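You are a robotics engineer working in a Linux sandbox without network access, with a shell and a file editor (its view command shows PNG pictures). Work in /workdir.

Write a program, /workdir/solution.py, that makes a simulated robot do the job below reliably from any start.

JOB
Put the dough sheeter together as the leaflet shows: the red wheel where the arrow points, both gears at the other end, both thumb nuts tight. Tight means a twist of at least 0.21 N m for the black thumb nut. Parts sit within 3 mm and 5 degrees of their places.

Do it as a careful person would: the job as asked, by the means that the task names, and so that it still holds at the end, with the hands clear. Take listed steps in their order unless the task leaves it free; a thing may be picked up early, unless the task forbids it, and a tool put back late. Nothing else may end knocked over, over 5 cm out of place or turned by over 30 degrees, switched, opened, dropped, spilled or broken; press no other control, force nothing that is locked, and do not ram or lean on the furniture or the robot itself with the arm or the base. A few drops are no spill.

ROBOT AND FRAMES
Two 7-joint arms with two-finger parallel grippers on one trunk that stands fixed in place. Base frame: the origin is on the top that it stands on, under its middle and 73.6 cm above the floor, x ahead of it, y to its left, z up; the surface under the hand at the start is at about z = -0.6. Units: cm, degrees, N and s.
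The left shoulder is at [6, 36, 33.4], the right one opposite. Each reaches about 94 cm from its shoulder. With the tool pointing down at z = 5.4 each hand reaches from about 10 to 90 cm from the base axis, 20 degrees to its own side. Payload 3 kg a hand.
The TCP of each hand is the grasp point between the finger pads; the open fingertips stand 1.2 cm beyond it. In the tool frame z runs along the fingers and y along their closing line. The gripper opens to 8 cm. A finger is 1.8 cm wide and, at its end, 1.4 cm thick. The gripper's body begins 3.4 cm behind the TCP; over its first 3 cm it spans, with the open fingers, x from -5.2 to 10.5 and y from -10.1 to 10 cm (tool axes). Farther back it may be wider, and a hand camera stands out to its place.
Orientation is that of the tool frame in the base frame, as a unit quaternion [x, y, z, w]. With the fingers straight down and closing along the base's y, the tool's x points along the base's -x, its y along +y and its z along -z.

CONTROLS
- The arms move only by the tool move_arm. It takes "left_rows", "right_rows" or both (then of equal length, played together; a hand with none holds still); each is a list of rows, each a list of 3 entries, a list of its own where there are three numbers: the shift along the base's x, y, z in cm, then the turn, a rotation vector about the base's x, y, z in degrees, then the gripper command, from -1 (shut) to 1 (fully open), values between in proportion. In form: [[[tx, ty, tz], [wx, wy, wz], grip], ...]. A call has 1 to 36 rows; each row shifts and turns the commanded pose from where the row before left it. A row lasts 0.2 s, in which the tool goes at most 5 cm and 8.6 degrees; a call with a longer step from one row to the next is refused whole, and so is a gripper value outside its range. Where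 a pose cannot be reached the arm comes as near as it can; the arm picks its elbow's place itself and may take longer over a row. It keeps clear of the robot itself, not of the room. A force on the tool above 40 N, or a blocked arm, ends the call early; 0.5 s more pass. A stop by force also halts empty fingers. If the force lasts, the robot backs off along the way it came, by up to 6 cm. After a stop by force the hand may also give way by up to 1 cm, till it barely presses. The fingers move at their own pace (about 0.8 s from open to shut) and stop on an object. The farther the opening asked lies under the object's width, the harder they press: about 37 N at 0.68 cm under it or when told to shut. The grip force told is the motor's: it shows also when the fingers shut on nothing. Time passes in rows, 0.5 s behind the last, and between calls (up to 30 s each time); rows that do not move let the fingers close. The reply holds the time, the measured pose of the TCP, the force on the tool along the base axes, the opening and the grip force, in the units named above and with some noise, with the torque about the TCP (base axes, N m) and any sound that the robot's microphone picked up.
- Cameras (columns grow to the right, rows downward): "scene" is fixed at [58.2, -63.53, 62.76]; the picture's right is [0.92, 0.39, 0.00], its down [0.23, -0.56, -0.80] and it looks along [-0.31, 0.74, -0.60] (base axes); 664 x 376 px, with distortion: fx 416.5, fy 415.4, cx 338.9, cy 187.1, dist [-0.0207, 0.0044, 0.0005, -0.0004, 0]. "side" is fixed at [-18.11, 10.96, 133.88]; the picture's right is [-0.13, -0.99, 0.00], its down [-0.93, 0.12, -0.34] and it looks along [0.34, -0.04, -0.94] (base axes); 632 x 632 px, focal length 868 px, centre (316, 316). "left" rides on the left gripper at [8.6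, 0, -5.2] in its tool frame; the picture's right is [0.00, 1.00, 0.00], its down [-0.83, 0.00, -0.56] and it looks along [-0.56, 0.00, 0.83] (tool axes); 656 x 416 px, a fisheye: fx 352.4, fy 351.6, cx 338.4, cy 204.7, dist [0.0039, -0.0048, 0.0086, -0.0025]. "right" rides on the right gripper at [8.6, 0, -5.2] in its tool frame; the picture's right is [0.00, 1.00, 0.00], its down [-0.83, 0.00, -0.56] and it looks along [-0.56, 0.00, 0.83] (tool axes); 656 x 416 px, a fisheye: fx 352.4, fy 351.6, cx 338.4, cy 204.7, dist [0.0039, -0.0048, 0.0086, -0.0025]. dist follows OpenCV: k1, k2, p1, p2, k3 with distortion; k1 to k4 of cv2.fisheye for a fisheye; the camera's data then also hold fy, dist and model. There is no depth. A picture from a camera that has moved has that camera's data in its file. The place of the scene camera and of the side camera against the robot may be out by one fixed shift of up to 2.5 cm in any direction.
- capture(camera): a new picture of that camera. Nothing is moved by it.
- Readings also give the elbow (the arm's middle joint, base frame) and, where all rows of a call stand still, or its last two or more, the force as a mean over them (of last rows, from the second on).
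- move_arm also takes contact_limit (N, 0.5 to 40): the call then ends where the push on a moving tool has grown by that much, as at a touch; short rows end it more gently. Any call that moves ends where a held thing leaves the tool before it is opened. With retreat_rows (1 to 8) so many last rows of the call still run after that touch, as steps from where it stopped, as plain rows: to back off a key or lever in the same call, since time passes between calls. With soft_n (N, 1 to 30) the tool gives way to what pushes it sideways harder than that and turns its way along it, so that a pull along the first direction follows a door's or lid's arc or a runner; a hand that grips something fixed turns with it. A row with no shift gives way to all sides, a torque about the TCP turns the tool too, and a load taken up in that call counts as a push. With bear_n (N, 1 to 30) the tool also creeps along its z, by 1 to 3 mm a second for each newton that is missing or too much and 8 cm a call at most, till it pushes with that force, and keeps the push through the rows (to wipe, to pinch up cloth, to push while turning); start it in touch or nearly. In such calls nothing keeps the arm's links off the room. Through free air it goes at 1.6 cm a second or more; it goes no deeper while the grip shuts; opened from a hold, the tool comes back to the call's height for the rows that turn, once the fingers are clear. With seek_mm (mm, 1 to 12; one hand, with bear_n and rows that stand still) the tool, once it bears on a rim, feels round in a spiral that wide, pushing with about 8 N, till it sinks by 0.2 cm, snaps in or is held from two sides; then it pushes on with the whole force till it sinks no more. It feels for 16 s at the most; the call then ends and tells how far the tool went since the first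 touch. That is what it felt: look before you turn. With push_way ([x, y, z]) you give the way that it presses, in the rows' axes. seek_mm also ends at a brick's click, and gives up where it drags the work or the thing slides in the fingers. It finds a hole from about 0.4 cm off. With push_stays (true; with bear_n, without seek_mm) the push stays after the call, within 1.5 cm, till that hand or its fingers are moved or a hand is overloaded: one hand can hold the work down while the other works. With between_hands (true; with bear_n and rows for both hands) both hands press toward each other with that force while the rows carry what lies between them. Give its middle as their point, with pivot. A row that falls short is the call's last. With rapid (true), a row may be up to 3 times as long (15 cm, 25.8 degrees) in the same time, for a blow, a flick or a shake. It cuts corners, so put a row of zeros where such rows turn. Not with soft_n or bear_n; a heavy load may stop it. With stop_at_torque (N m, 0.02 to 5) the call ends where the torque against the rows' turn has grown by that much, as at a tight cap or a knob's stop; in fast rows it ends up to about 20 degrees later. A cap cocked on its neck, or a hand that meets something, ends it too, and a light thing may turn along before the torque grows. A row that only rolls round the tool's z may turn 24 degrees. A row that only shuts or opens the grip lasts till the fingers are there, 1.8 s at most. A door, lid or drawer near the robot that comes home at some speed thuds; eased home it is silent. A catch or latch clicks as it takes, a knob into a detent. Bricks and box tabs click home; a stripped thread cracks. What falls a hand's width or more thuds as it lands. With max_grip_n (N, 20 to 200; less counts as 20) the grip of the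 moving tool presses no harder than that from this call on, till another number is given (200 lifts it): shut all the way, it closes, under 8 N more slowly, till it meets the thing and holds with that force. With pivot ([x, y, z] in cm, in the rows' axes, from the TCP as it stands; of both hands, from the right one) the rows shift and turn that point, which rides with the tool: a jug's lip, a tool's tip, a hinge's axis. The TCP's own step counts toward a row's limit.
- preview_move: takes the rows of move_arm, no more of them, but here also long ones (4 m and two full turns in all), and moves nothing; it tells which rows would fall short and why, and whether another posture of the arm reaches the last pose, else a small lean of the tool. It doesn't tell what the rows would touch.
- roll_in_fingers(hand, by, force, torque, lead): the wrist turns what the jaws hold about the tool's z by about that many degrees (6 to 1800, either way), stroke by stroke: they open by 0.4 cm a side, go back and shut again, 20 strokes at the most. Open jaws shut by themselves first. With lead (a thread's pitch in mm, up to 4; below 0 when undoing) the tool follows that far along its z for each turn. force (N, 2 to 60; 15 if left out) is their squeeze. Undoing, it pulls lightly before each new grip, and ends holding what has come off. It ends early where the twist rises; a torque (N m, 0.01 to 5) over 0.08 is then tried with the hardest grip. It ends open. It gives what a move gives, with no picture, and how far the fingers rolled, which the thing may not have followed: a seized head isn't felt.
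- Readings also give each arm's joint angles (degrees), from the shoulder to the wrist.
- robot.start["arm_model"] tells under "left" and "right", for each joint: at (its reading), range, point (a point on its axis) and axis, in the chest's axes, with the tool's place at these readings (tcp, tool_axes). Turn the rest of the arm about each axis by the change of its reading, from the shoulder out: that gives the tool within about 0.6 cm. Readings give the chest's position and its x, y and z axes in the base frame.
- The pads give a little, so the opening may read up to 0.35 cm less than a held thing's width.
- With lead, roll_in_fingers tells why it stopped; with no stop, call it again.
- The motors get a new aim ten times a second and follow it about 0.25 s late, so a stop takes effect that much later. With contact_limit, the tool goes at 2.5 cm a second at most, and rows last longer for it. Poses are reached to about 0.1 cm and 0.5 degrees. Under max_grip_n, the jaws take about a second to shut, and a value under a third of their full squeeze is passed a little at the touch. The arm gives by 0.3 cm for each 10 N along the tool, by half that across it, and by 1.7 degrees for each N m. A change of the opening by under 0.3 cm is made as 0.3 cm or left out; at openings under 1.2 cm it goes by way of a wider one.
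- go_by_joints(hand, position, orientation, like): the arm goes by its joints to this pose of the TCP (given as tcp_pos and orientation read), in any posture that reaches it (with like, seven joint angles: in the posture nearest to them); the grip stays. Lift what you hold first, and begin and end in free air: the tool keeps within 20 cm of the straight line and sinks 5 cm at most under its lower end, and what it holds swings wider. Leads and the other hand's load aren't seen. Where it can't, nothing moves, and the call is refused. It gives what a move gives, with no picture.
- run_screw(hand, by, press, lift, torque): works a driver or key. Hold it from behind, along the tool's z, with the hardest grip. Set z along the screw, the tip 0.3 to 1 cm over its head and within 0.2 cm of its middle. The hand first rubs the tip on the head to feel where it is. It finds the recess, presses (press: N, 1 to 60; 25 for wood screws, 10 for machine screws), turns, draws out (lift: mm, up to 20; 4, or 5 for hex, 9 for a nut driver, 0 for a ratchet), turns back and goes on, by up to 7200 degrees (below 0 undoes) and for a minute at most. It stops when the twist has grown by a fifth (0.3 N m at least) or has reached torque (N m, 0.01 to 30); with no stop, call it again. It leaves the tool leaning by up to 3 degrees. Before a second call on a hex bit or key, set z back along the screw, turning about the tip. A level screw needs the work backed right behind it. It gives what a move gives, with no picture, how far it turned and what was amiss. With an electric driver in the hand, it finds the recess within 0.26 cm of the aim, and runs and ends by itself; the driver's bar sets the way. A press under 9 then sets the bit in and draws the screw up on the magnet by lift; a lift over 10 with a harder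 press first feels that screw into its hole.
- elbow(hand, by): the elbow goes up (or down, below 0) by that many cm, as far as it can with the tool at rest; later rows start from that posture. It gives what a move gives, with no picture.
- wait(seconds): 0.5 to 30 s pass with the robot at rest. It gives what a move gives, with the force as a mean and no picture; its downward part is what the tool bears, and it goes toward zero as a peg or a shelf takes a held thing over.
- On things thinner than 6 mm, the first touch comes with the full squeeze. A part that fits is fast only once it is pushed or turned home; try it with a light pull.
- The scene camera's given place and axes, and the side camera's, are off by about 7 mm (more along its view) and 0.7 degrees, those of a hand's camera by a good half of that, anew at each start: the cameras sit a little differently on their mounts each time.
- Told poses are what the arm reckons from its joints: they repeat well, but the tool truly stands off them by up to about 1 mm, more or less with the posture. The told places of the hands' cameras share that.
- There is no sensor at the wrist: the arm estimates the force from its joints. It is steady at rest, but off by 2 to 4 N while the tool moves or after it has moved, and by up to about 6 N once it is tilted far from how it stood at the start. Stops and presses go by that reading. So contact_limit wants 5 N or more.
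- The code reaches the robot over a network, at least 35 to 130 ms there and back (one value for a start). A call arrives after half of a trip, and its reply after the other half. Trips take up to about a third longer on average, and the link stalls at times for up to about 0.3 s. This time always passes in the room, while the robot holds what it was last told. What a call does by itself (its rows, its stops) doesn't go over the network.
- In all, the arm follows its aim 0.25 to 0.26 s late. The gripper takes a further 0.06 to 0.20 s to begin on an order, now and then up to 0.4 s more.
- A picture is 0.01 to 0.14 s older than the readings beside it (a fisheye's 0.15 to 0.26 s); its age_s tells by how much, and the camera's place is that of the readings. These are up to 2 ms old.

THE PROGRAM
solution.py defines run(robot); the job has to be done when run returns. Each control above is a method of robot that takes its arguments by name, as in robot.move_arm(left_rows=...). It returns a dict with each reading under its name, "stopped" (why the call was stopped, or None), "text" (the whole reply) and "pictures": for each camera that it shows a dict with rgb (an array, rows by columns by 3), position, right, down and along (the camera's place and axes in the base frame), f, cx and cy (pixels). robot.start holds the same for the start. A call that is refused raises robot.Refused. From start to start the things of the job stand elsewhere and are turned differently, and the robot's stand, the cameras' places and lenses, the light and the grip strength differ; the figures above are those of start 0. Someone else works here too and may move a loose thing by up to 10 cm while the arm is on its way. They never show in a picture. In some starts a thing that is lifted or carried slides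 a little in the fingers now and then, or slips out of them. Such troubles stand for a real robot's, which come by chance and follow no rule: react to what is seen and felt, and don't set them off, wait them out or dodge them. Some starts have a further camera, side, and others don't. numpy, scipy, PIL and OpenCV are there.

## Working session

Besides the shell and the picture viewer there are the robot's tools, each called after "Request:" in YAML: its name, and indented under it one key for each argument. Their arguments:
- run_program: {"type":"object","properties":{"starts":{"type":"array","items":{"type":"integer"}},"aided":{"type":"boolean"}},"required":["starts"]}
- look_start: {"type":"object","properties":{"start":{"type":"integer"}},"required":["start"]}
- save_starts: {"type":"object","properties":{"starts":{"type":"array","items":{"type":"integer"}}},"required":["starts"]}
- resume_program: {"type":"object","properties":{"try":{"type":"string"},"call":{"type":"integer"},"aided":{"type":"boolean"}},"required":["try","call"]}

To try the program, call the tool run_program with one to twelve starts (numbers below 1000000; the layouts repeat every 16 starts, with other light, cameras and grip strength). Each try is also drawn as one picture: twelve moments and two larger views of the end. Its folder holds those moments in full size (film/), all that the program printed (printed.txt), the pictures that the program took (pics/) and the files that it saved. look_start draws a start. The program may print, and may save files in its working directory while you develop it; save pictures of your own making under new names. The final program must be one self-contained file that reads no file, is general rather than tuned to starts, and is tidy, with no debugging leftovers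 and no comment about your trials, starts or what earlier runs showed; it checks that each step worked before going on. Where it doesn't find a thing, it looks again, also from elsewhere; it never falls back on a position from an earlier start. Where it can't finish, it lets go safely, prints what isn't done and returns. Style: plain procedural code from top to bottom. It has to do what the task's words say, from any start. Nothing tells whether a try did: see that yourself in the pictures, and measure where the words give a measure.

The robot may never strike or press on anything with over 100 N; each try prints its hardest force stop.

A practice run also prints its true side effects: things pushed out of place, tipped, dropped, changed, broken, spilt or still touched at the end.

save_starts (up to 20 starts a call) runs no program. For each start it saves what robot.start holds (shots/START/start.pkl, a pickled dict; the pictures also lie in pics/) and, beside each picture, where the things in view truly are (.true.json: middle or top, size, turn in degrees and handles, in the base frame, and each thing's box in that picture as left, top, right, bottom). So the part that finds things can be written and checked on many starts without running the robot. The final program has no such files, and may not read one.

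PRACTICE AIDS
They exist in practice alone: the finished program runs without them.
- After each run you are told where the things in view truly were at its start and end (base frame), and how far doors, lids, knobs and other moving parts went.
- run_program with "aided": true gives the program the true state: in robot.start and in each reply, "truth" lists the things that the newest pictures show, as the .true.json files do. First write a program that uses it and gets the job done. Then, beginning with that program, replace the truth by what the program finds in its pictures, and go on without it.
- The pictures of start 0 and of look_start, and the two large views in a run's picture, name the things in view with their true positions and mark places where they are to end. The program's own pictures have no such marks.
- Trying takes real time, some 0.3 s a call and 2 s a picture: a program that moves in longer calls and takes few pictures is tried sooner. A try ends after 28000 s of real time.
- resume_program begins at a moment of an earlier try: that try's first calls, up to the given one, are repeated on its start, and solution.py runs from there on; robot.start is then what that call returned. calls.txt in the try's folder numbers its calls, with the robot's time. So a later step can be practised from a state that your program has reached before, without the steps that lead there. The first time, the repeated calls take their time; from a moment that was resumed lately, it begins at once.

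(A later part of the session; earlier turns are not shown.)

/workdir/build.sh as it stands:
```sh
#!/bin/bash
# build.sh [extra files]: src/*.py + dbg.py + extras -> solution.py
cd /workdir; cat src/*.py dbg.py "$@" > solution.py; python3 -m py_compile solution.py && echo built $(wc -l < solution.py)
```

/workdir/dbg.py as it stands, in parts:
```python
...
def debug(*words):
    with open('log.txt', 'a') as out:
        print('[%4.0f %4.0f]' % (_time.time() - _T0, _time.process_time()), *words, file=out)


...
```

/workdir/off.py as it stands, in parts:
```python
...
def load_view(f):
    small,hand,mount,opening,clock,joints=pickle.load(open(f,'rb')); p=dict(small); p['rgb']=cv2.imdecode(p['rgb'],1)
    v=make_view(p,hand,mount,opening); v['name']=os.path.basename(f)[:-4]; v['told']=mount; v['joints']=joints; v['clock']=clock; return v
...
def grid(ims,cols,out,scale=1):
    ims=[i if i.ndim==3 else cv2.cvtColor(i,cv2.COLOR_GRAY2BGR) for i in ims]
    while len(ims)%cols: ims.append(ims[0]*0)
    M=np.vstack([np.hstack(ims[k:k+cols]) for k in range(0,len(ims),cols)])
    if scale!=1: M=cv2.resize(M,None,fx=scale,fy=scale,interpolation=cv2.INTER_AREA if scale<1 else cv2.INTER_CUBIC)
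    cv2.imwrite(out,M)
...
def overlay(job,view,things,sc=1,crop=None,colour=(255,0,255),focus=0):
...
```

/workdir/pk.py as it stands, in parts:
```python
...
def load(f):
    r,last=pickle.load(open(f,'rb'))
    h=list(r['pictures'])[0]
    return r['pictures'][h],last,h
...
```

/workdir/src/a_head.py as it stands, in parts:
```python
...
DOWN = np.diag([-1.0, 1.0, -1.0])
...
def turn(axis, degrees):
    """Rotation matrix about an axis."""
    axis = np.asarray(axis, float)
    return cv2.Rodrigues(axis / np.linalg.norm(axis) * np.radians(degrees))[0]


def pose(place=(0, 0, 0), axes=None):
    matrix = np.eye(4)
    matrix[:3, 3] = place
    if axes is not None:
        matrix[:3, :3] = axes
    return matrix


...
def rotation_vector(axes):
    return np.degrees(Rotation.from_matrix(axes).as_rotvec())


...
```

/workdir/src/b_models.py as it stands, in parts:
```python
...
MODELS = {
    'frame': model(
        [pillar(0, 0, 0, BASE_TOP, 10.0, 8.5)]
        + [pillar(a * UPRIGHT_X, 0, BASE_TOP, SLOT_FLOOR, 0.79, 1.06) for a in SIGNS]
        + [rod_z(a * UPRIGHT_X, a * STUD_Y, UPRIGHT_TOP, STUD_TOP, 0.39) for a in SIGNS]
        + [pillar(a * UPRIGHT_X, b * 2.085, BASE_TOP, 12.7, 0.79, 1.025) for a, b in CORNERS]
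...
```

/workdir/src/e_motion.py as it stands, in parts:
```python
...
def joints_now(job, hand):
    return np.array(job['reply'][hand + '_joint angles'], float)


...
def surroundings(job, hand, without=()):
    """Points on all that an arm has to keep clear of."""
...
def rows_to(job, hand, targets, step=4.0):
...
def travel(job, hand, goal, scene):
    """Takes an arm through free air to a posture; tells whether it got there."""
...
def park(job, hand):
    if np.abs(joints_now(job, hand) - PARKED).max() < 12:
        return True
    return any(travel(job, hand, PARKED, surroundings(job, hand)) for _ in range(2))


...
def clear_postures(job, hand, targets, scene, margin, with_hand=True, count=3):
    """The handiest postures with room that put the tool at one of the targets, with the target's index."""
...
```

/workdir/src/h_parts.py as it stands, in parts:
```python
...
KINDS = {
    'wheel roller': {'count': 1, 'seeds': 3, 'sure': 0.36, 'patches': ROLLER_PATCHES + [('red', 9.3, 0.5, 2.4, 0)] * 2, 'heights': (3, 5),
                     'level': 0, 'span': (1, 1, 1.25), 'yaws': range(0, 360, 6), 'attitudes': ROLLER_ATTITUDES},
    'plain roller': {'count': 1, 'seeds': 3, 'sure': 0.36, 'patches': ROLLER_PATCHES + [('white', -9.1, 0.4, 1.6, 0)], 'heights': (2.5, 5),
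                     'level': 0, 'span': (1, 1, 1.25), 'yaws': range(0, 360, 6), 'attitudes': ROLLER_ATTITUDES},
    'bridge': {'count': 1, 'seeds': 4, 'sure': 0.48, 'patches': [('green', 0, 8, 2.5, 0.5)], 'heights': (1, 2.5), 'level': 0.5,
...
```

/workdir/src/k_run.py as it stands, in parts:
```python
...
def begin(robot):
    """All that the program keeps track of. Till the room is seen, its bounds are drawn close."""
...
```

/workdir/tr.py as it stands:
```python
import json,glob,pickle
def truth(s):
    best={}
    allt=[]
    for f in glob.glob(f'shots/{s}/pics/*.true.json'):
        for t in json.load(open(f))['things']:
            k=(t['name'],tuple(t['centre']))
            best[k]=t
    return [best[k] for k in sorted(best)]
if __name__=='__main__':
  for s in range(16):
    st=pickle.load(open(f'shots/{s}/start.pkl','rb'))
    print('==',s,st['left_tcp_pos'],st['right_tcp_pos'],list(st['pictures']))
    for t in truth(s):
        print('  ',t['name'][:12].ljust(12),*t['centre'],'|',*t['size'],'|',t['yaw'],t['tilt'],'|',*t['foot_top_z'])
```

```bash
cd /workdir && cut -c1-220 runs/009_start3/log.txt
```

```text
[  41    8] posture differs [ 61.53  -1.06   0.   132.65  -2.43  64.91  67.99] [ 44.1  -1.1  17.4 132.7  -2.3  64.9  67.7]
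[  65    9] far [34.79  1.22 -0.45] 1.0132173300438863
[  66   10] near 0.5474517464430864 [34.74  1.23 -0.3 ] 1.004796844010453 [array([-0.04, -0.19,  0.43]), array([ 0.19,  0.08, -0.55])]
[  66   10] arrow {-1: np.float32(0.4239272), 1: np.float32(0.79081833)}
[  73   17] found wheel roller [18.62 -3.9   2.48] 0.48
[  78   22] found plain roller [ 33.44 -29.26   4.51] 0.36
[  80   24] found bridge [40.62 16.48  0.56] 0.56
[  82   26] found plate [54.12 29.07 -0.34] 0.56
[  82   26] found plate [ 47.94 -27.43  -0.49] 0.55
[  84   29] found block [28.84 48.15  0.61] 0.55
[  84   29] found block [39.94 28.27  1.67] 0.53
[  84   29] found block [ 6.77 15.32  0.55] 0.51
[  84   29] found block [15.95 26.35  0.61] 0.49
[  87   31] found nut [35.91 38.18  1.36] 0.66
[  87   31] found nut [29.88 30.51  1.33] 0.54
[  99   33] == checkpoint 1 step 0 clock 104.1 held False
[ 107   34] inspect wheel roller ['v021', 'v022'] 0.51 [18.57 -3.96  2.47] [-0.05 -0.06 -0.01] [0.09 0.   1.  ]
[ 107   34] plan wheel roller left exact 6.2 tilt 0 [0.75 0.   0.  ] 6.05937924980223 6.0 0
[ 110   34] still there v023 0.55 0.5833333333333334 [-0.02 -0.04 -0.01] 0.0
[ 112   34] still there v024 0.51 0.5714285714285714 [-0.02  0.02 -0.02] 0.0
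[ 115   34] take left True None [ 0.01  0.06 -0.04]
[ 116   34] closed 4.01 4.05937924980223 [-0.1, -0.2, 1.0]
[ 119   34] lifted 4.01 [0.1, -1.0, -4.7] [0.08, -0.02, -0.08]
[ 120   34] seat v025 0.75 [0.05 0.02 0.05] [ 0.03  0.01 -0.22]
[ 121   34] == checkpoint 2 step 0 clock 134.1 held True
[ 131   35] put in wheel roller height 15.0 entry 8.711588637570628 short 0 tilt 5.102984838274736
[ 132   35] seat v026 0.22 [0.01 0.01 0.07] [-0.01  0.44 -0.17]
[ 132   35] frame v026 0.0 [-0.  0.  0.] [-0.  0. -0.]
[ 135   35] steady [-0.03  0.05  0.  ] [-0.35  0.04  0.18]
[ 135   35] steady [ 0.05 -0.05 -0.01] [ 0.21 -0.04  0.18]
[ 137   35] seat v027 0.24 [-0.01 -0.01 -0.02] [ 0.05 -0.    0.47]
[ 137   35] frame v027 0.0 [-0.  0.  0.] [-0.  0. -0.]
[ 138   35] steady [-0.01  0.01 -0.02] [ 0.06 -0.06 -0.05]
[ 148   35] push (0, 0) -0.06 stopped in row 12 (left hand): the force on the tool changed by as much as was asked; the commanded pose now lies on the row's line, as far along as the tool got [-1.1, 0.0, -2.1] [-0.02, -0
[ 151   35] placed v029 0.64 [0.02 0.01 0.15]
[ 152   35] == checkpoint 3 step 1 clock 169.7 held False
[ 161   36] inspect block ['v030', 'v031'] 0.53 [39.94 28.25  1.64] [ 0.01 -0.02 -0.03] [0. 0. 1.]
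[ 162   37] plan lower block left exact 9.5 tilt 10 [ 0.   -0.2   1.13] 4.250744930583416 6.0 0
[ 165   37] still there v032 0.51 1.0 [-0.03 -0.01 -0.  ] 1.5
[ 167   37] still there v033 0.51 1.0 [-0.01 -0.02  0.  ] 0.1
[ 170   38] take left True None [ 0.04  0.01 -0.04]
[ 171   38] closed 2.27 2.2507449305834153 [-1.2, -1.1, 1.5]
[ 174   38] lifted 2.27 [-0.2, -1.4, -1.2] [0.02, 0.11, 0.08]
[ 175   38] seat v034 0.5 [-0.09 -0.01  0.06] [0.21 1.29 0.16]
[ 176   38] == checkpoint 4 step 1 clock 203.4 held True
[ 180   38] put in block height 12.0 entry 6.63165917046899 short 1.5 tilt 8.736750638839332
[ 181   38] seat v035 0.52 [-0.07  0.01  0.05] [ 0.3   1.65 -0.31]
[ 181   38] frame v035 0.63 [-0.04  0.03 -0.02] [-0.03  0.04 -0.04]
[ 183   38] steady [-0.04 -0.01  0.03] [-0.22  0.11 -0.15]
[ 184   38] steady [-0.05 -0.02  0.01] [ 0.23 -0.12 -0.18]
[ 186   38] seat v036 0.54 [-0.02  0.01  0.02] [ 0.07  0.24 -0.48]
[ 186   38] frame v036 0.6 [-0.02  0.04 -0.07] [-0.05  0.06  0.01]
[ 186   38] steady [-0.04  0.01 -0.02] [0.21 0.1  0.27]
[ 187   38] steady [0.   0.01 0.01] [-0.16 -0.01 -0.17]
[ 195   38] push (0, 0) 1.6 None [2.4, -0.8, 4.1] [-0.05, -0.1, 0.13] [ 0.16 -0.04]
[ 200   38] placed v038 0.65 [-0.32 -0.03  0.83]
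[ 200   38] == checkpoint 5 step 2 clock 227.2 held False
[ 208   38] posture differs [  24.52   -1.16   51.83  134.88   24.41   46.42 -205.45] [  55.1   -0.8   21.1  134.9   23.8   46.5 -205.3]
[ 210   39] inspect block ['v039', 'v040'] 0.57 [ 6.78 15.33  0.71] [0.01 0.01 0.16] [0. 0. 1.]
[ 211   40] plan lower block right exact 9.5 tilt 10 [ 0.   -0.15  0.84] 4.250744930583416 7.5 0
[ 213   41] no route right [  40.5   22.2   41.2  132.3    3.9   27.9 -188.9] [ 28.89  38.12  60.   130.99 -66.99  45.69 -60.54]
[ 214   41] == checkpoint 6 step 2 clock 246.6 held False
[ 221   42] inspect block ['v041', 'v042'] 0.55 [ 6.81 15.26  0.79] [ 0.04 -0.07  0.07] [ 0. -0.  1.]
[ 222   43] plan lower block right exact 9.4 tilt 10 [ 0.   -0.15  0.84] 4.250744930583416 7.5 0
[ 227   43] still there v043 0.59 0.9969793217217859 [0.12 0.07 0.  ] 1.7
[ 230   43] still there v044 0.51 0.9359678890517291 [-0.04 -0.05  0.  ] 0.2
[ 233   43] take right True None [ 0.05  0.01 -0.05]
[ 234   43] closed 2.27 2.2507449305834153 [2.0, 1.6, 2.9]
[ 238   43] lifted 2.27 [1.9, 0.5, 0.9] [-0.13, 0.19, -0.02]
[ 239   43] seat v045 0.54 [-0.06  0.04  0.01] [-1.57  0.19 -1.74]
[ 240   43] == checkpoint 7 step 2 clock 281.1 held True
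[ 245   44] put in block height 10.5 entry 6.63165917046899 short 4.2 tilt 10.012166835217384
[ 246   44] seat v046 0.49 [ 0.06 -0.02  0.12] [-0.23  1.39  0.84]
[ 246   44] frame v046 0.55 [ 0.04 -0.02 -0.05] [-0.03 -0.08  0.08]
[ 248   44] steady [ 0.    0.07 -0.02] [0.08 0.07 0.15]
[ 248   44] steady [ 0.06 -0.06 -0.02] [0.08 0.07 0.15]
[ 250   44] seat v047 0.49 [-0.01 -0.01  0.03] [0.25 0.68 0.74]
[ 250   44] frame v047 0.53 [ 0.08 -0.05 -0.06] [-0.04 -0.06  0.06]
[ 250   44] steady [-0.    0.03 -0.01] [ 0.08  0.16 -0.11]
[ 251   44] steady [ 0.01  0.03 -0.01] [ 0.08  0.16 -0.11]
[ 256   44] push (0, 0) 4.26 None [-1.6, 3.2, 3.7] [-0.03, 0.11, 0.14] [-0.04  0.03]
[ 260   44] placed v049 0.56 [-0.07 -0.05  0.38]
[ 260   44] == checkpoint 8 step 3 clock 302.6 held False
[ 266   45] inspect plain roller ['v050', 'v051'] 0.43 [ 33.37 -29.41   4.68] [-0.07 -0.15  0.17] [0.01 0.   1.  ]
[ 267   46] plan plain roller right exact 4.6 tilt 10 [-0.75  0.    0.  ] 6.05937924980223 6.0 0
[ 271   46] still there v052 0.34 0.601252073680775 [-0.05  0.13 -0.  ] 0.2
[ 273   46] still there v053 0.35 0.5351997280444087 [ 0.14  0.   -0.  ] 0.6
[ 276   46] take right True None [-0.04  0.07 -0.07]
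[ 277   46] closed 4.03 4.05937924980223 [2.0, 0.1, 2.4]
[ 280   46] lifted 4.03 [0.9, -0.4, -2.2] [0.14, -0.05, -0.01]
[ 280   46] seat v054 0.44 [-0.11  0.01  0.13] [ 0.04 -0.14  0.37]
[ 281   46] == checkpoint 9 step 3 clock 332.8 held True
[ 287   47] refused right [ -24.32   18.68   80.    133.46  -29.45   55.49 -194.48] it found no way there; nothing moved
[ 295   47] laid [ 0.02  0.04 -0.03] stopped in row 8 (right hand): the force on the tool changed by as much as was asked; the commanded pose now lies on the row's line, as far along as the tool got
[ 298   47] == checkpoint 10 step 3 clock 352.9 held False
[ 304   48] inspect plain roller ['v055', 'v056', 'v057'] 0.29 [ 48.01 -38.84   1.58] [ 0.01  0.16 -0.28] [-0.  0.  1.]
[ 305   49] plan plain roller right exact 4.2 tilt 5 [0. 0. 0.] 6.05937924980223 6.0 0
[ 308   49] still there v058 0.54 0.4375 [-0.02  0.01 -0.  ] 0.2
[ 310   49] still there v059 0.55 0.5407055175538906 [-0.04 -0.03 -0.01] 0.1
[ 313   49] take right True None [ 0.06 -0.05  0.01]
[ 314   49] closed 4.01 4.05937924980223 [-0.2, -0.8, 4.1]
[ 317   49] lifted 4.01 [3.7, -1.4, -3.6] [0.17, 0.23, 0.04]
[ 318   49] seat v060 0.53 [ 0.07 -0.   -0.09] [-0.02 -0.08  0.03]
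[ 319   49] == checkpoint 11 step 3 clock 380.5 held True
[ 328   49] put in plain roller height 9.0 entry 4.551729703367354 short 0 tilt 4.949026369837155
[ 328   49] seat v061 0.53 [-0.01  0.01 -0.04] [-0.01 -0.28 -0.1 ]
[ 328   49] frame v061 0.51 [-0.06  0.   -0.03] [-0.    0.04  0.05]
[ 331   49] steady [ 0.03  0.05 -0.  ] [ 0.15 -0.16 -0.04]
[ 331   49] steady [-0.05  0.03  0.02] [-0.41 -0.08 -0.04]
[ 333   50] seat v062 0.57 [ 0.02 -0.    0.  ] [-0.02  0.26  0.06]
[ 333   50] frame v062 0.47 [ 0.01  0.02 -0.08] [ 0.01 -0.01  0.02]
[ 334   50] steady [-0.04  0.04 -0.02] [-0.12 -0.05 -0.08]
[ 334   50] steady [0.05 0.   0.01] [-0.12 -0.05 -0.08]
[ 342   50] push (0, 0) 0.2 None [-1.2, -3.4, 8.8] [0.09, -0.02, -0.03] [0.04 0.02]
[ 346   50] placed v064 0.62 [ 0.   -0.03  0.15]
[ 347   50] == checkpoint 12 step 4 clock 407.0 held False
[ 348   50] refused right [ 78.74  25.35   0.   115.37  -0.51  40.16 -40.57] it found no way there; nothing moved
[ 355   51] inspect block ['v065', 'v066'] 0.57 [15.99 26.3   0.75] [ 0.04 -0.05  0.13] [-0.  0.  1.]
[ 356   51] plan upper block right exact 7.9 tilt 10 [-0.    0.2   1.13] 4.250744930583416 7.5 0
[ 362   52] refused right [ 59.88  34.48  20.   111.03  -2.41  34.18 -76.73] it found no way there; nothing moved
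[ 362   52] == checkpoint 13 step 4 clock 430.8 held False
[ 366   54] no route right [ 75.   21.7   1.8 128.6 -12.8  13.7 -86.1] [  79.33   23.49    0.    124.81  -95.16    7.45 -136.43]
[ 367   55] no route right [ 75.   21.7   1.8 128.6 -12.8  13.7 -86.1] [  60.52   24.74   20.    125.34  -97.99   14.2  -138.38]
[ 368   56] no route right [ 75.   21.7   1.8 128.6 -12.8  13.7 -86.1] [  88.53   27.11  -20.    131.37  -67.6   -22.86 -193.72]
[ 373   57] inspect block ['v067', 'v068'] 0.53 [15.97 26.33  0.65] [-0.03  0.02 -0.09] [ 0. -0.  1.]
[ 374   57] plan upper block right exact 8.1 tilt 10 [-0.    0.2   1.13] 4.250744930583416 7.5 0
[ 379   58] refused right [ 40.68  41.66  40.   110.17 -26.33  36.83 -59.61] it found no way there; nothing moved
[ 380   58] == checkpoint 14 step 4 clock 452.9 held False
[ 384   59] no route right [ 75.1  21.9   1.8 128.7 -12.2  13.1 -86.3] [  79.34   23.64    0.    124.7   -95.42    7.46 -136.17]
[ 385   60] no route right [ 75.1  21.9   1.8 128.7 -12.2  13.1 -86.3] [  60.53   24.89   20.    125.24  -98.21   14.25 -138.19]
[ 391   61] inspect block ['v069', 'v070'] 0.57 [15.98 26.29  0.75] [ 0.01 -0.04  0.09] [ 0. -0.  1.]
[ 392   61] plan upper block right exact 8.0 tilt 10 [-0.    0.2   1.13] 4.250744930583416 7.5 0
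[ 396   61] refused right [ 59.89  34.49  20.   110.96  -2.37  34.36 -77.49] it found no way there; nothing moved
[ 396   61] == checkpoint 15 step 4 clock 476.2 held False
[ 399   63] no route right [ 75.2  21.8   1.8 128.6 -12.2  13.5 -86.5] [  79.32   23.49    0.    124.82  -95.16    7.45 -136.45]
[ 400   64] no route right [ 75.2  21.8   1.8 128.6 -12.2  13.5 -86.5] [  60.51   24.74   20.    125.34  -97.99   14.2  -138.39]
[ 401   65] no route right [ 75.2  21.8   1.8 128.6 -12.2  13.5 -86.5] [  88.52   27.11  -20.    131.36  -67.64  -22.86 -193.7 ]
[ 407   66] inspect block ['v071', 'v072'] 0.52 [16.05 26.37  0.56] [ 0.08  0.07 -0.18] [ 0.01 -0.06  1.  ]
[ 407   66] plan upper block right exact 7.9 tilt 6 [-0.    0.2   1.13] 4.250744930583416 9.0 0
[ 412   66] refused right [ 60.52  33.    20.   110.69  -7.96  36.31 -69.65] it found no way there; nothing moved
[ 413   66] == checkpoint 16 step 4 clock 496.9 held False
[ 416   68] no route right [ 75.1  22.1   1.9 128.7 -11.8  12.9 -86.6] [  79.49   23.83    0.    124.57  -95.65    7.54 -135.81]
[ 417   69] no route right [ 75.1  22.1   1.9 128.7 -11.8  12.9 -86.6] [  60.68   25.09   20.    125.13  -98.42   14.38 -137.9 ]
[ 423   70] inspect block ['v073', 'v074'] 0.55 [15.97 26.27  0.73] [-0.09 -0.1   0.17] [-0.  0.  1.]
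[ 424   70] plan upper block right exact 8.0 tilt 10 [-0.    0.2   1.13] 4.250744930583416 7.5 0
[ 428   70] refused right [ 59.89  34.5   20.   110.94  -2.33  34.46 -78.05] it found no way there; nothing moved
[ 428   70] == checkpoint 17 step 4 clock 517.9 held False
[ 432   72] no route right [ 74.8  21.8   2.1 128.6 -12.4  13.5 -86.5] [  79.34   23.55    0.    124.75  -95.09    7.46 -136.5 ]
[ 433   73] no route right [ 74.8  21.8   2.1 128.6 -12.4  13.5 -86.5] [  60.53   24.8    20.    125.27  -97.95   14.22 -138.43]
[ 437   73] inspect block ['v075', 'v076'] 0.49 [15.89 26.3   0.6 ] [-0.08  0.04 -0.14] [ 0. -0.  1.]
[ 438   74] plan upper block right exact 8.3 tilt 10 [-0.    0.2   1.13] 4.250744930583416 9.0 0
[ 445   74] still there v077 0.54 1.0 [ 0.01  0.02 -0.  ] 1.6
[ 445   74] take right False None [ 0.07 -0.02  8.38]
[ 447   74] == checkpoint 18 step 4 clock 542.8 held False
[ 450   75] no route right [ 40.4  34.8  39.8 110.5 -31.5  46.5 -51.7] [  41.97   29.77   40.    125.96 -101.64   22.73 -140.82]
[ 451   77] no route right [ 40.4  34.8  39.8 110.5 -31.5  46.5 -51.7] [  60.58   24.97   20.    125.22  -98.36   14.29 -138.02]
[ 457   77] inspect block ['v078', 'v079'] 0.53 [15.98 26.3   0.62] [ 0.07 -0.02  0.03] [0. 0. 1.]
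[ 458   78] plan upper block right exact 19.5 tilt 30 [ 0.   -0.57  1.  ] 4.250744930583416 6.0 0
[ 463   78] still there v080 0.62 0.9731494563166051 [-0.03 -0.01 -0.  ] 2.1
[ 465   78] take right False None [ 0.09 -0.    4.57]
[ 466   79] == checkpoint 19 step 4 clock 569.2 held False
[ 468   80] no route right [ 36.8  44.7  40.4 112.5   5.8  29.2  87.4] [  41.94   29.7    40.    126.   -101.61   22.68 -140.85]
[ 470   82] no route right [ 36.8  44.7  40.4 112.5   5.8  29.2  87.4] [  60.55   24.91   20.    125.26  -98.33   14.26 -138.06]
[ 480   83] inspect block ['v081', 'v082'] 0.53 [15.98 26.3   0.67] [0.03 0.01 0.05] [0. 0. 1.]
[ 480   83] plan upper block right exact 28.1 tilt 10 [-0.    0.2   1.13] 4.250744930583416 7.5 0
[ 481   83] refused right [ 59.88  34.57  20.   111.01  -2.46  34.12 -76.76] it found no way there; nothing moved
[ 481   83] == checkpoint 20 step 4 clock 586.7 held False
[ 487   84] inspect block ['v083', 'v084'] 0.52 [15.98 26.33  0.61] [ 0.    0.03 -0.06] [0. 0. 1.]
[ 487   85] plan upper block right exact 28.1 tilt 10 [-0.    0.2   1.13] 4.250744930583416 7.5 0
[ 491   85] refused right [ 40.67  41.75  40.   110.11 -26.36  36.88 -59.9 ] it found no way there; nothing moved
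[ 491   85] == checkpoint 21 step 4 clock 601.6 held False
[ 495   86] no route right [ 74.5  22.    2.4 128.5 -12.1  13.6 -86.7] [  79.36   23.7     0.    124.65  -95.55    7.47 -136.02]
[ 496   87] no route right [ 74.5  22.    2.4 128.5 -12.1  13.6 -86.7] [  60.55   24.96   20.    125.21  -98.32   14.27 -138.08]
[ 501   88] inspect block ['v085', 'v086'] 0.53 [15.97 26.35  0.71] [-0.01  0.02  0.1 ] [ 0.   -0.07  1.  ]
[ 501   88] plan upper block right exact 27.7 tilt 6 [-0.    0.2   1.13] 4.250744930583416 9.0 0
[ 506   88] refused right [ 60.68  32.85  20.   110.57  -8.45  36.8  -69.63] it found no way there; nothing moved
[ 507   88] == checkpoint 22 step 4 clock 622.7 held False
[ 510   90] no route right [ 75.   21.8   1.9 128.5 -12.3  13.8 -86.4] [  79.37   23.63    0.    124.7   -95.3     7.48 -136.26]
[ 511   91] no route right [ 75.   21.8   1.9 128.5 -12.3  13.8 -86.4] [  60.57   24.89   20.    125.24  -98.12   14.26 -138.24]
[ 513   92] no route right [ 75.   21.8   1.9 128.5 -12.3  13.8 -86.4] [  88.6    27.24  -20.    131.37  -67.28  -22.9  -193.97]
[ 518   93] inspect block ['v087', 'v088'] 0.54 [15.94 26.33  0.76] [-0.03 -0.03  0.05] [0. 0. 1.]
[ 518   93] plan upper block right exact 28.0 tilt 10 [-0.    0.2   1.13] 4.250744930583416 7.5 0
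[ 522   93] refused right [ 40.81  41.62  40.   109.86 -25.74  37.52 -62.67] it found no way there; nothing moved
[ 523   93] == checkpoint 23 step 4 clock 641.5 held False
[ 526   95] no route right [ 74.7  21.8   2.2 128.4 -12.9  13.9 -85.7] [  79.34   23.49    0.    124.81  -95.07    7.46 -136.52]
[ 527   96] no route right [ 74.7  21.8   2.2 128.4 -12.9  13.9 -85.7] [  60.53   24.74   20.    125.32  -97.93   14.21 -138.43]
[ 529   97] no route right [ 74.7  21.8   2.2 128.4 -12.9  13.9 -85.7] [  88.54   27.11  -20.    131.32  -67.71  -22.83 -193.6 ]
[ 534   98] inspect block ['v089', 'v090'] 0.54 [15.94 26.32  0.63] [ 0.   -0.   -0.13] [-0.  0.  1.]
[ 534   98] plan upper block right exact 28.1 tilt 10 [-0.    0.2   1.13] 4.250744930583416 7.5 0
[ 538   98] refused right [ 40.7   41.69  40.   110.16 -26.33  36.85 -59.81] it found no way there; nothing moved
```

View /workdir/runs/009_start3/film.png

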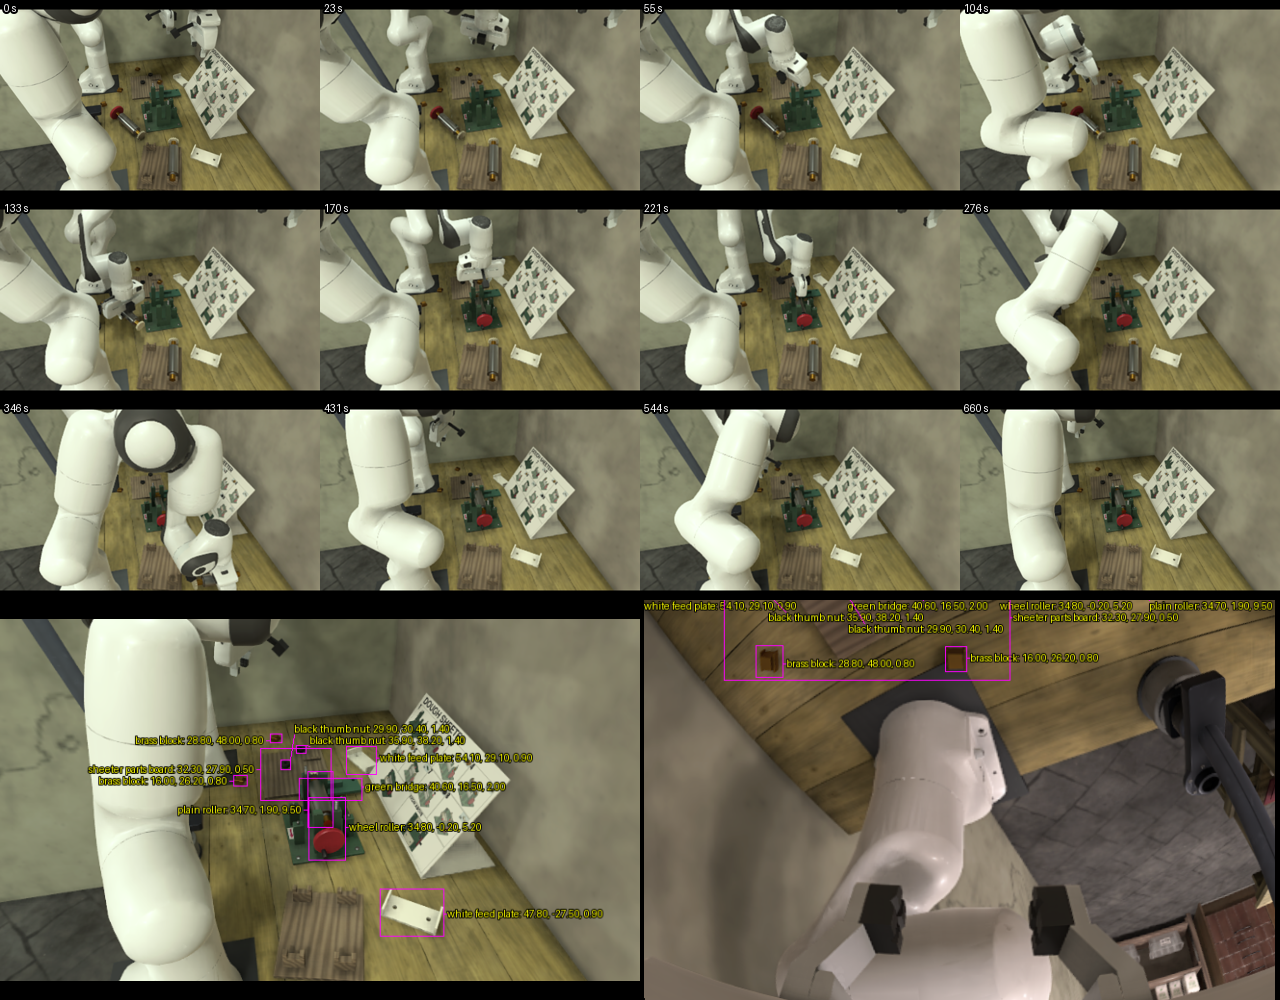

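```bash
cd /workdir && ls runs/009_start3 | head -5; head -c 900 runs/009_start3/calls.txt; echo; cat > sv.py <<'EOF'
"""sv.py run view... : overlays of the job's things on saved views"""
exec(open('/workdir/off.py').read())
def state(d,n):
    job=pickle.load(open('%s/s%03d.pkl'%(d,n),'rb'))
    for t in job['things']:
        if t['kind'] in MODELS: t['model']=MODELS[t['kind']]
    return job
def rundir(r): return glob.glob('/workdir/runs/%s*'%r)[0] if '_' not in r else '/workdir/runs/'+r
if __name__=='__main__':
    d=rundir(sys.argv[1]); ims=[]; plain='-p' in sys.argv
    for n in [int(a) for a in sys.argv[2:] if a[0]!='-']:
        v=load_view('%s/v%03d.pkl'%(d,n)); job=state(d,n)
        ims.append(overlay(job,v,[] if plain else [t for t in job['things'] if t['kind'] in KINDS]))
    grid(ims,2 if len(ims)<7 else 3,'/workdir/v/a.png')
EOF
python3 sv.py 009 25 27 36 37 38 49 -p; python3 - <<'EOF'
import pickle
for n in (18,19):
    j=pickle.load(open('/workdir/runs/009_start3/c%02d.pkl'%n,'rb'))
print(j['reply']['text'][:1500])
EOF
```

```text
c01.pkl
c02.pkl
c03.pkl
c04.pkl
c05.pkl
1 5.1 s go_by_joints
2 8.3 s go_by_joints
3 8.4 s capture
4 10.9 s go_by_joints
5 11.0 s capture
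6 12.6 s go_by_joints
7 12.7 s capture
8 14.2 s go_by_joints
9 14.3 s capture
10 16.0 s go_by_joints
11 16.1 s capture
12 18.1 s go_by_joints
13 18.2 s capture
14 20.5 s go_by_joints
15 22.9 s go_by_joints
16 23.0 s capture
17 25.5 s go_by_joints
18 25.6 s capture
19 27.2 s go_by_joints
20 27.3 s capture
21 28.8 s go_by_joints
22 28.9 s capture
23 30.6 s go_by_joints
24 30.7 s capture
25 32.7 s go_by_joints
26 32.8 s capture
27 39.7 s go_by_joints
28 39.8 s capture
29 43.7 s go_by_joints
30 43.8 s capture
31 47.6 s go_by_joints
32 51.4 s go_by_joints
33 51.5 s capture
34 55.0 s go_by_joints
35 58.5 s go_by_joints
36 58.6 s capture
37 60.5 s go_by_joints
38 62.3 s go_by_joints
39 65.3 s go_by_joints
40 65.4 s capture
41 69.8 s go_by_joints
42 69.9 s capture
43 71.8 s go_by_joints
44 71.9 s cap
clock: 569.2
left_tcp_pos: [51.49, 35.91, 59.39]
left_orientation: [-0.001, 0.991, 0.001, 0.131]
left_wrist_force: [0.3, 0.8, 0.0]
left_mean force: [0.27, 0.78, -0.05]
left_moment: [-0.03, -0.05, -0.05]
left_gripper_width: 3.15
left_grasp_force: 0.1
left_joint angles: [-0.3, -25.0, 0.4, 110.0, 0.1, 80.0, 0.1]
left_elbow: [0.11, 35.88, 65.51]
right_tcp_pos: [16.55, 26.04, 7.59]
right_orientation: [0.208, 0.943, 0.056, -0.253]
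right_wrist_force: [1.1, 0.1, 0.6]
right_mean force: [1.04, 0.09, 0.59]
right_moment: [-0.05, -0.12, -0.1]
right_gripper_width: 4.22
right_grasp_force: 0.0
right_joint angles: [36.8, 44.7, 40.4, 112.5, 5.8, 29.2, 87.4]
right_elbow: [24.2, -15.7, 51.5]
chest position: [0.01, -0.0, 33.41]
chest axes: [[1.0, 0.0, 0.0], [0.0, 1.0, 0.0], [0.0, 0.0, 1.0]]
```

View /workdir/v/a.png

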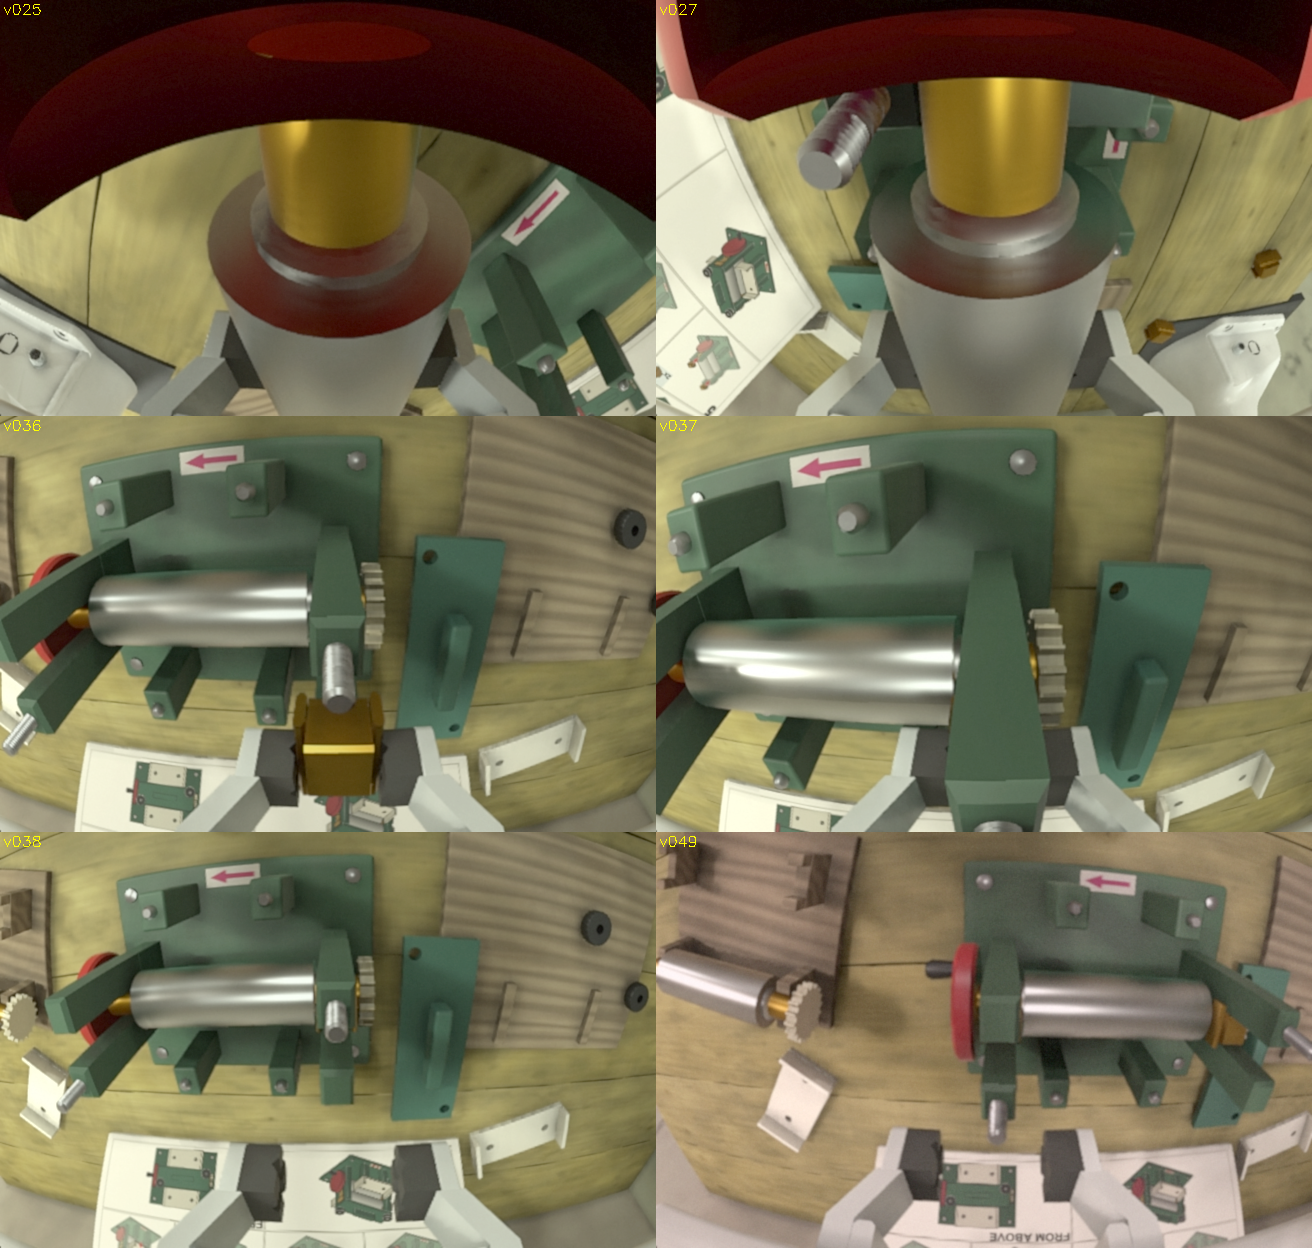

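```bash
cd /workdir && cat > x_guard.py <<'EOF'


def run(robot):
    job = begin(robot)
    debug(job['arms']['right']['range'])
    park(job, 'left')
    chance = np.random.default_rng(1)
    out = []
    hand = 'right'
    for target, bearings in (((6, 36), (-100, -20)), ((0, 0), (-30, 30))):
      for yaw in range(0, 360, 45):
        start = pose((30, 12 if target[1] else 0, 26), turn(Z, yaw) @ DOWN)
        scene = surroundings(job, hand)
        found = clear_postures(job, hand, [start], scene, 1)
        if not found or not travel(job, hand, found[0][0], scene):
            continue
        for trial in range(22 if target[1] else 10):
            bearing = chance.uniform(*bearings)
            away = turn(Z, bearing)[:, 0]
            axes = turn(np.cross(Z, turn(Z, bearing + chance.normal(0, 30))[:, 0]), chance.choice([0, 0, 15, 30, 45])) @ turn(Z, yaw + chance.uniform(-22, 22)) @ DOWN
            far = pose(np.r_[target, chance.choice([1, 1, 1, 8, 15])] + 24 * away, axes)
            rows = rows_to(job, hand, [far], 100)
            first = [[(far[:3, 3] - job['aim'][hand][:3, 3]).tolist(), rotation_vector(far[:3, :3] @ job['aim'][hand][:3, :3].T).tolist(), 0.0]]
            rows = first + [[(-0.6 * away).tolist(), [0, 0, 0], 0.0]] * 32
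            reply = robot.preview_move(**{hand + '_rows': rows})
            out.append((target, far, away, joints_now(job, hand), {k: v for k, v in reply.items() if k != 'pictures'}))
    _pickle.dump(out, open('guard.pkl', 'wb'))
EOF
./build.sh x_guard.py
```

```text
built 2038
```

Request:
run_program:
  starts: [3]

```text
start 3: the program ran to its end; ended at 5 s after 1 calls; force stops 0; side effects: none; picture: runs/010_start3/film.png
truly, at the start (base frame, cm): wheel roller middle [17.8, -2.8, 2.7], turned 122.0 degrees; plain roller middle [33.5, -28.6, 4.6], turned -106.0 degrees; brass block middle [16.0, 26.2, 0.8], turned -115.0 degrees; brass block middle [6.8, 15.2, 0.8], turned 108.0 degrees; brass block middle [39.9, 28.2, 1.7], turned 139.0 degrees; brass block middle [28.8, 48.0, 0.8], turned 49.0 degrees; green bridge middle [40.6, 16.5, 2.0], turned -180.0 degrees; white feed plate middle [54.1, 29.1, 0.9], turned 108.0 degrees; white feed plate middle [47.8, -27.5, 0.9], turned -37.0 degrees; black thumb nut middle [35.9, 38.2, 1.4], turned 156.0 degrees; black thumb nut middle [29.9, 30.4, 1.4], turned -41.0 degrees; leaflet middle [62.6, 1.2, 12.4], turned -90.0 degrees; sheeter parts board middle [32.3, 27.9, 0.5], turned -92.0 degrees
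truly, at the end (base frame, cm): wheel roller middle [17.8, -2.8, 2.7], turned 122.0 degrees; plain roller middle [33.5, -28.6, 4.6], turned -106.0 degrees; brass block middle [16.0, 26.2, 0.8], turned -115.0 degrees; brass block middle [6.8, 15.2, 0.8], turned 108.0 degrees; brass block middle [39.9, 28.2, 1.7], turned 139.0 degrees; brass block middle [28.8, 48.0, 0.8], turned 49.0 degrees; green bridge middle [40.6, 16.5, 2.0], turned -180.0 degrees; white feed plate middle [54.1, 29.1, 0.9], turned 108.0 degrees; white feed plate middle [47.8, -27.5, 0.9], turned -37.0 degrees; black thumb nut middle [35.9, 38.2, 1.4], turned 156.0 degrees; black thumb nut middle [29.9, 30.4, 1.4], turned -41.0 degrees; leaflet middle [62.6, 1.2, 12.4], turned -90.0 degrees
```

```bash
cd /workdir && cat runs/010_start3/log.txt; sed -i "s/    park(job, 'left')/    park(job, 'left'); job['bounds'][0, 3] = -20/" x_guard.py && ./build.sh x_guard.py
```

```text
[   3    4] [[-164.  164.]
 [ -99.   99.]
 [-164.  164.]
 [   6.  174.]
 [-164.  164.]
 [ -33.  179.]
 [-209.  119.]]
built 2038
```

Request:
run_program:
  starts: [3]

```text
start 3: the program ran to its end; ended at 78 s after 277 calls; force stops 0; side effects: none; picture: runs/011_start3/film.png
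truly, at the start (base frame, cm): wheel roller middle [17.8, -2.8, 2.7], turned 122.0 degrees; plain roller middle [33.5, -28.6, 4.6], turned -106.0 degrees; brass block middle [16.0, 26.2, 0.8], turned -115.0 degrees; brass block middle [6.8, 15.2, 0.8], turned 108.0 degrees; brass block middle [39.9, 28.2, 1.7], turned 139.0 degrees; brass block middle [28.8, 48.0, 0.8], turned 49.0 degrees; green bridge middle [40.6, 16.5, 2.0], turned -180.0 degrees; white feed plate middle [54.1, 29.1, 0.9], turned 108.0 degrees; white feed plate middle [47.8, -27.5, 0.9], turned -37.0 degrees; black thumb nut middle [35.9, 38.2, 1.4], turned 156.0 degrees; black thumb nut middle [29.9, 30.4, 1.4], turned -41.0 degrees; leaflet middle [62.6, 1.2, 12.4], turned -90.0 degrees; sheeter parts board middle [32.3, 27.9, 0.5], turned -92.0 degrees
truly, at the end (base frame, cm): wheel roller middle [17.8, -2.8, 2.7], turned 122.0 degrees; plain roller middle [33.5, -28.6, 4.6], turned -106.0 degrees; brass block middle [16.0, 26.2, 0.8], turned -115.0 degrees; brass block middle [6.8, 15.2, 0.8], turned 108.0 degrees; brass block middle [39.9, 28.2, 1.7], turned 139.0 degrees; brass block middle [28.8, 48.0, 0.8], turned 49.0 degrees; green bridge middle [40.6, 16.5, 2.0], turned -180.0 degrees; white feed plate middle [54.1, 29.1, 0.9], turned 108.0 degrees; white feed plate middle [47.8, -27.5, 0.9], turned -37.0 degrees; black thumb nut middle [35.9, 38.2, 1.4], turned 156.0 degrees; black thumb nut middle [29.9, 30.4, 1.4], turned -41.0 degrees; leaflet middle [62.6, 1.2, 12.4], turned -90.0 degrees; roller rest middle [28.9, -28.1, 2.2], turned -106.0 degrees; sheeter parts board middle [32.3, 27.9, 0.5], turned -92.0 degrees
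```

```bash
cd /workdir && python3 - <<'EOF'
import pickle,numpy as np
np.set_printoptions(precision=1,suppress=True,linewidth=200)
o=pickle.load(open('runs/011_start3/guard.pkl','rb'))
print(len(o))
for k in (0,1,30,200): print({a:(str(b)[:600]) for a,b in o[k][4].items()})
EOF
```

```text
256
{'stopped': 'None', 'text': "right hand would fall short: row 8, 9, 10, 11, 12, 13, 14, 15, 16, 17, 18, 19, 20, 21, 22, 23, 24, 25, 26, 27, 28, 29, 30, 31, 32, 33 (row 8: the arm would meet the robot's body; short by 0.7 cm and 0.0 degrees; no clear posture reaches the last pose from here)", 'right hand would fall short': "row 8, 9, 10, 11, 12, 13, 14, 15, 16, 17, 18, 19, 20, 21, 22, 23, 24, 25, 26, 27, 28, 29, 30, 31, 32, 33 (row 8: the arm would meet the robot's body; short by 0.7 cm and 0.0 degrees; no clear posture reaches the last pose from here)"}
{'stopped': 'None', 'text': 'right hand would fall short: row 11, 12, 13, 14, 15, 16, 17, 18, 19, 20, 21, 22, 23, 24, 25, 26, 27, 28, 29, 30, 31, 32, 33 (row 11: the arm would meet the other arm; short by 0.8 cm and 0.0 degrees; no clear posture reaches the last pose from here)', 'right hand would fall short': 'row 11, 12, 13, 14, 15, 16, 17, 18, 19, 20, 21, 22, 23, 24, 25, 26, 27, 28, 29, 30, 31, 32, 33 (row 11: the arm would meet the other arm; short by 0.8 cm and 0.0 degrees; no clear posture reaches the last pose from here)'}
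{'stopped': 'None', 'text': "right hand would fall short: row 10, 11, 12, 13, 14, 15, 16, 17, 18, 19, 20, 21, 22, 23, 24, 25, 26, 27, 28, 29, 30, 31, 32, 33 (row 10: the arm would meet the robot's body; short by 0.9 cm and 0.0 degrees; no clear posture reaches the last pose from here)", 'right hand would fall short': "row 10, 11, 12, 13, 14, 15, 16, 17, 18, 19, 20, 21, 22, 23, 24, 25, 26, 27, 28, 29, 30, 31, 32, 33 (row 10: the arm would meet the robot's body; short by 0.9 cm and 0.0 degrees; no clear posture reaches the last pose from here)"}
{'stopped': 'None', 'text': "right hand would fall short: row 17, 18, 19, 20, 21, 22, 23, 24, 25, 26, 27, 28, 29, 30, 31, 32, 33 (row 17: the arm would meet the robot's body; short by 0.6 cm and 0.0 degrees; no clear posture reaches the last pose from here)", 'right hand would fall short': "row 17, 18, 19, 20, 21, 22, 23, 24, 25, 26, 27, 28, 29, 30, 31, 32, 33 (row 17: the arm would meet the robot's body; short by 0.6 cm and 0.0 degrees; no clear posture reaches the last pose from here)"}
```

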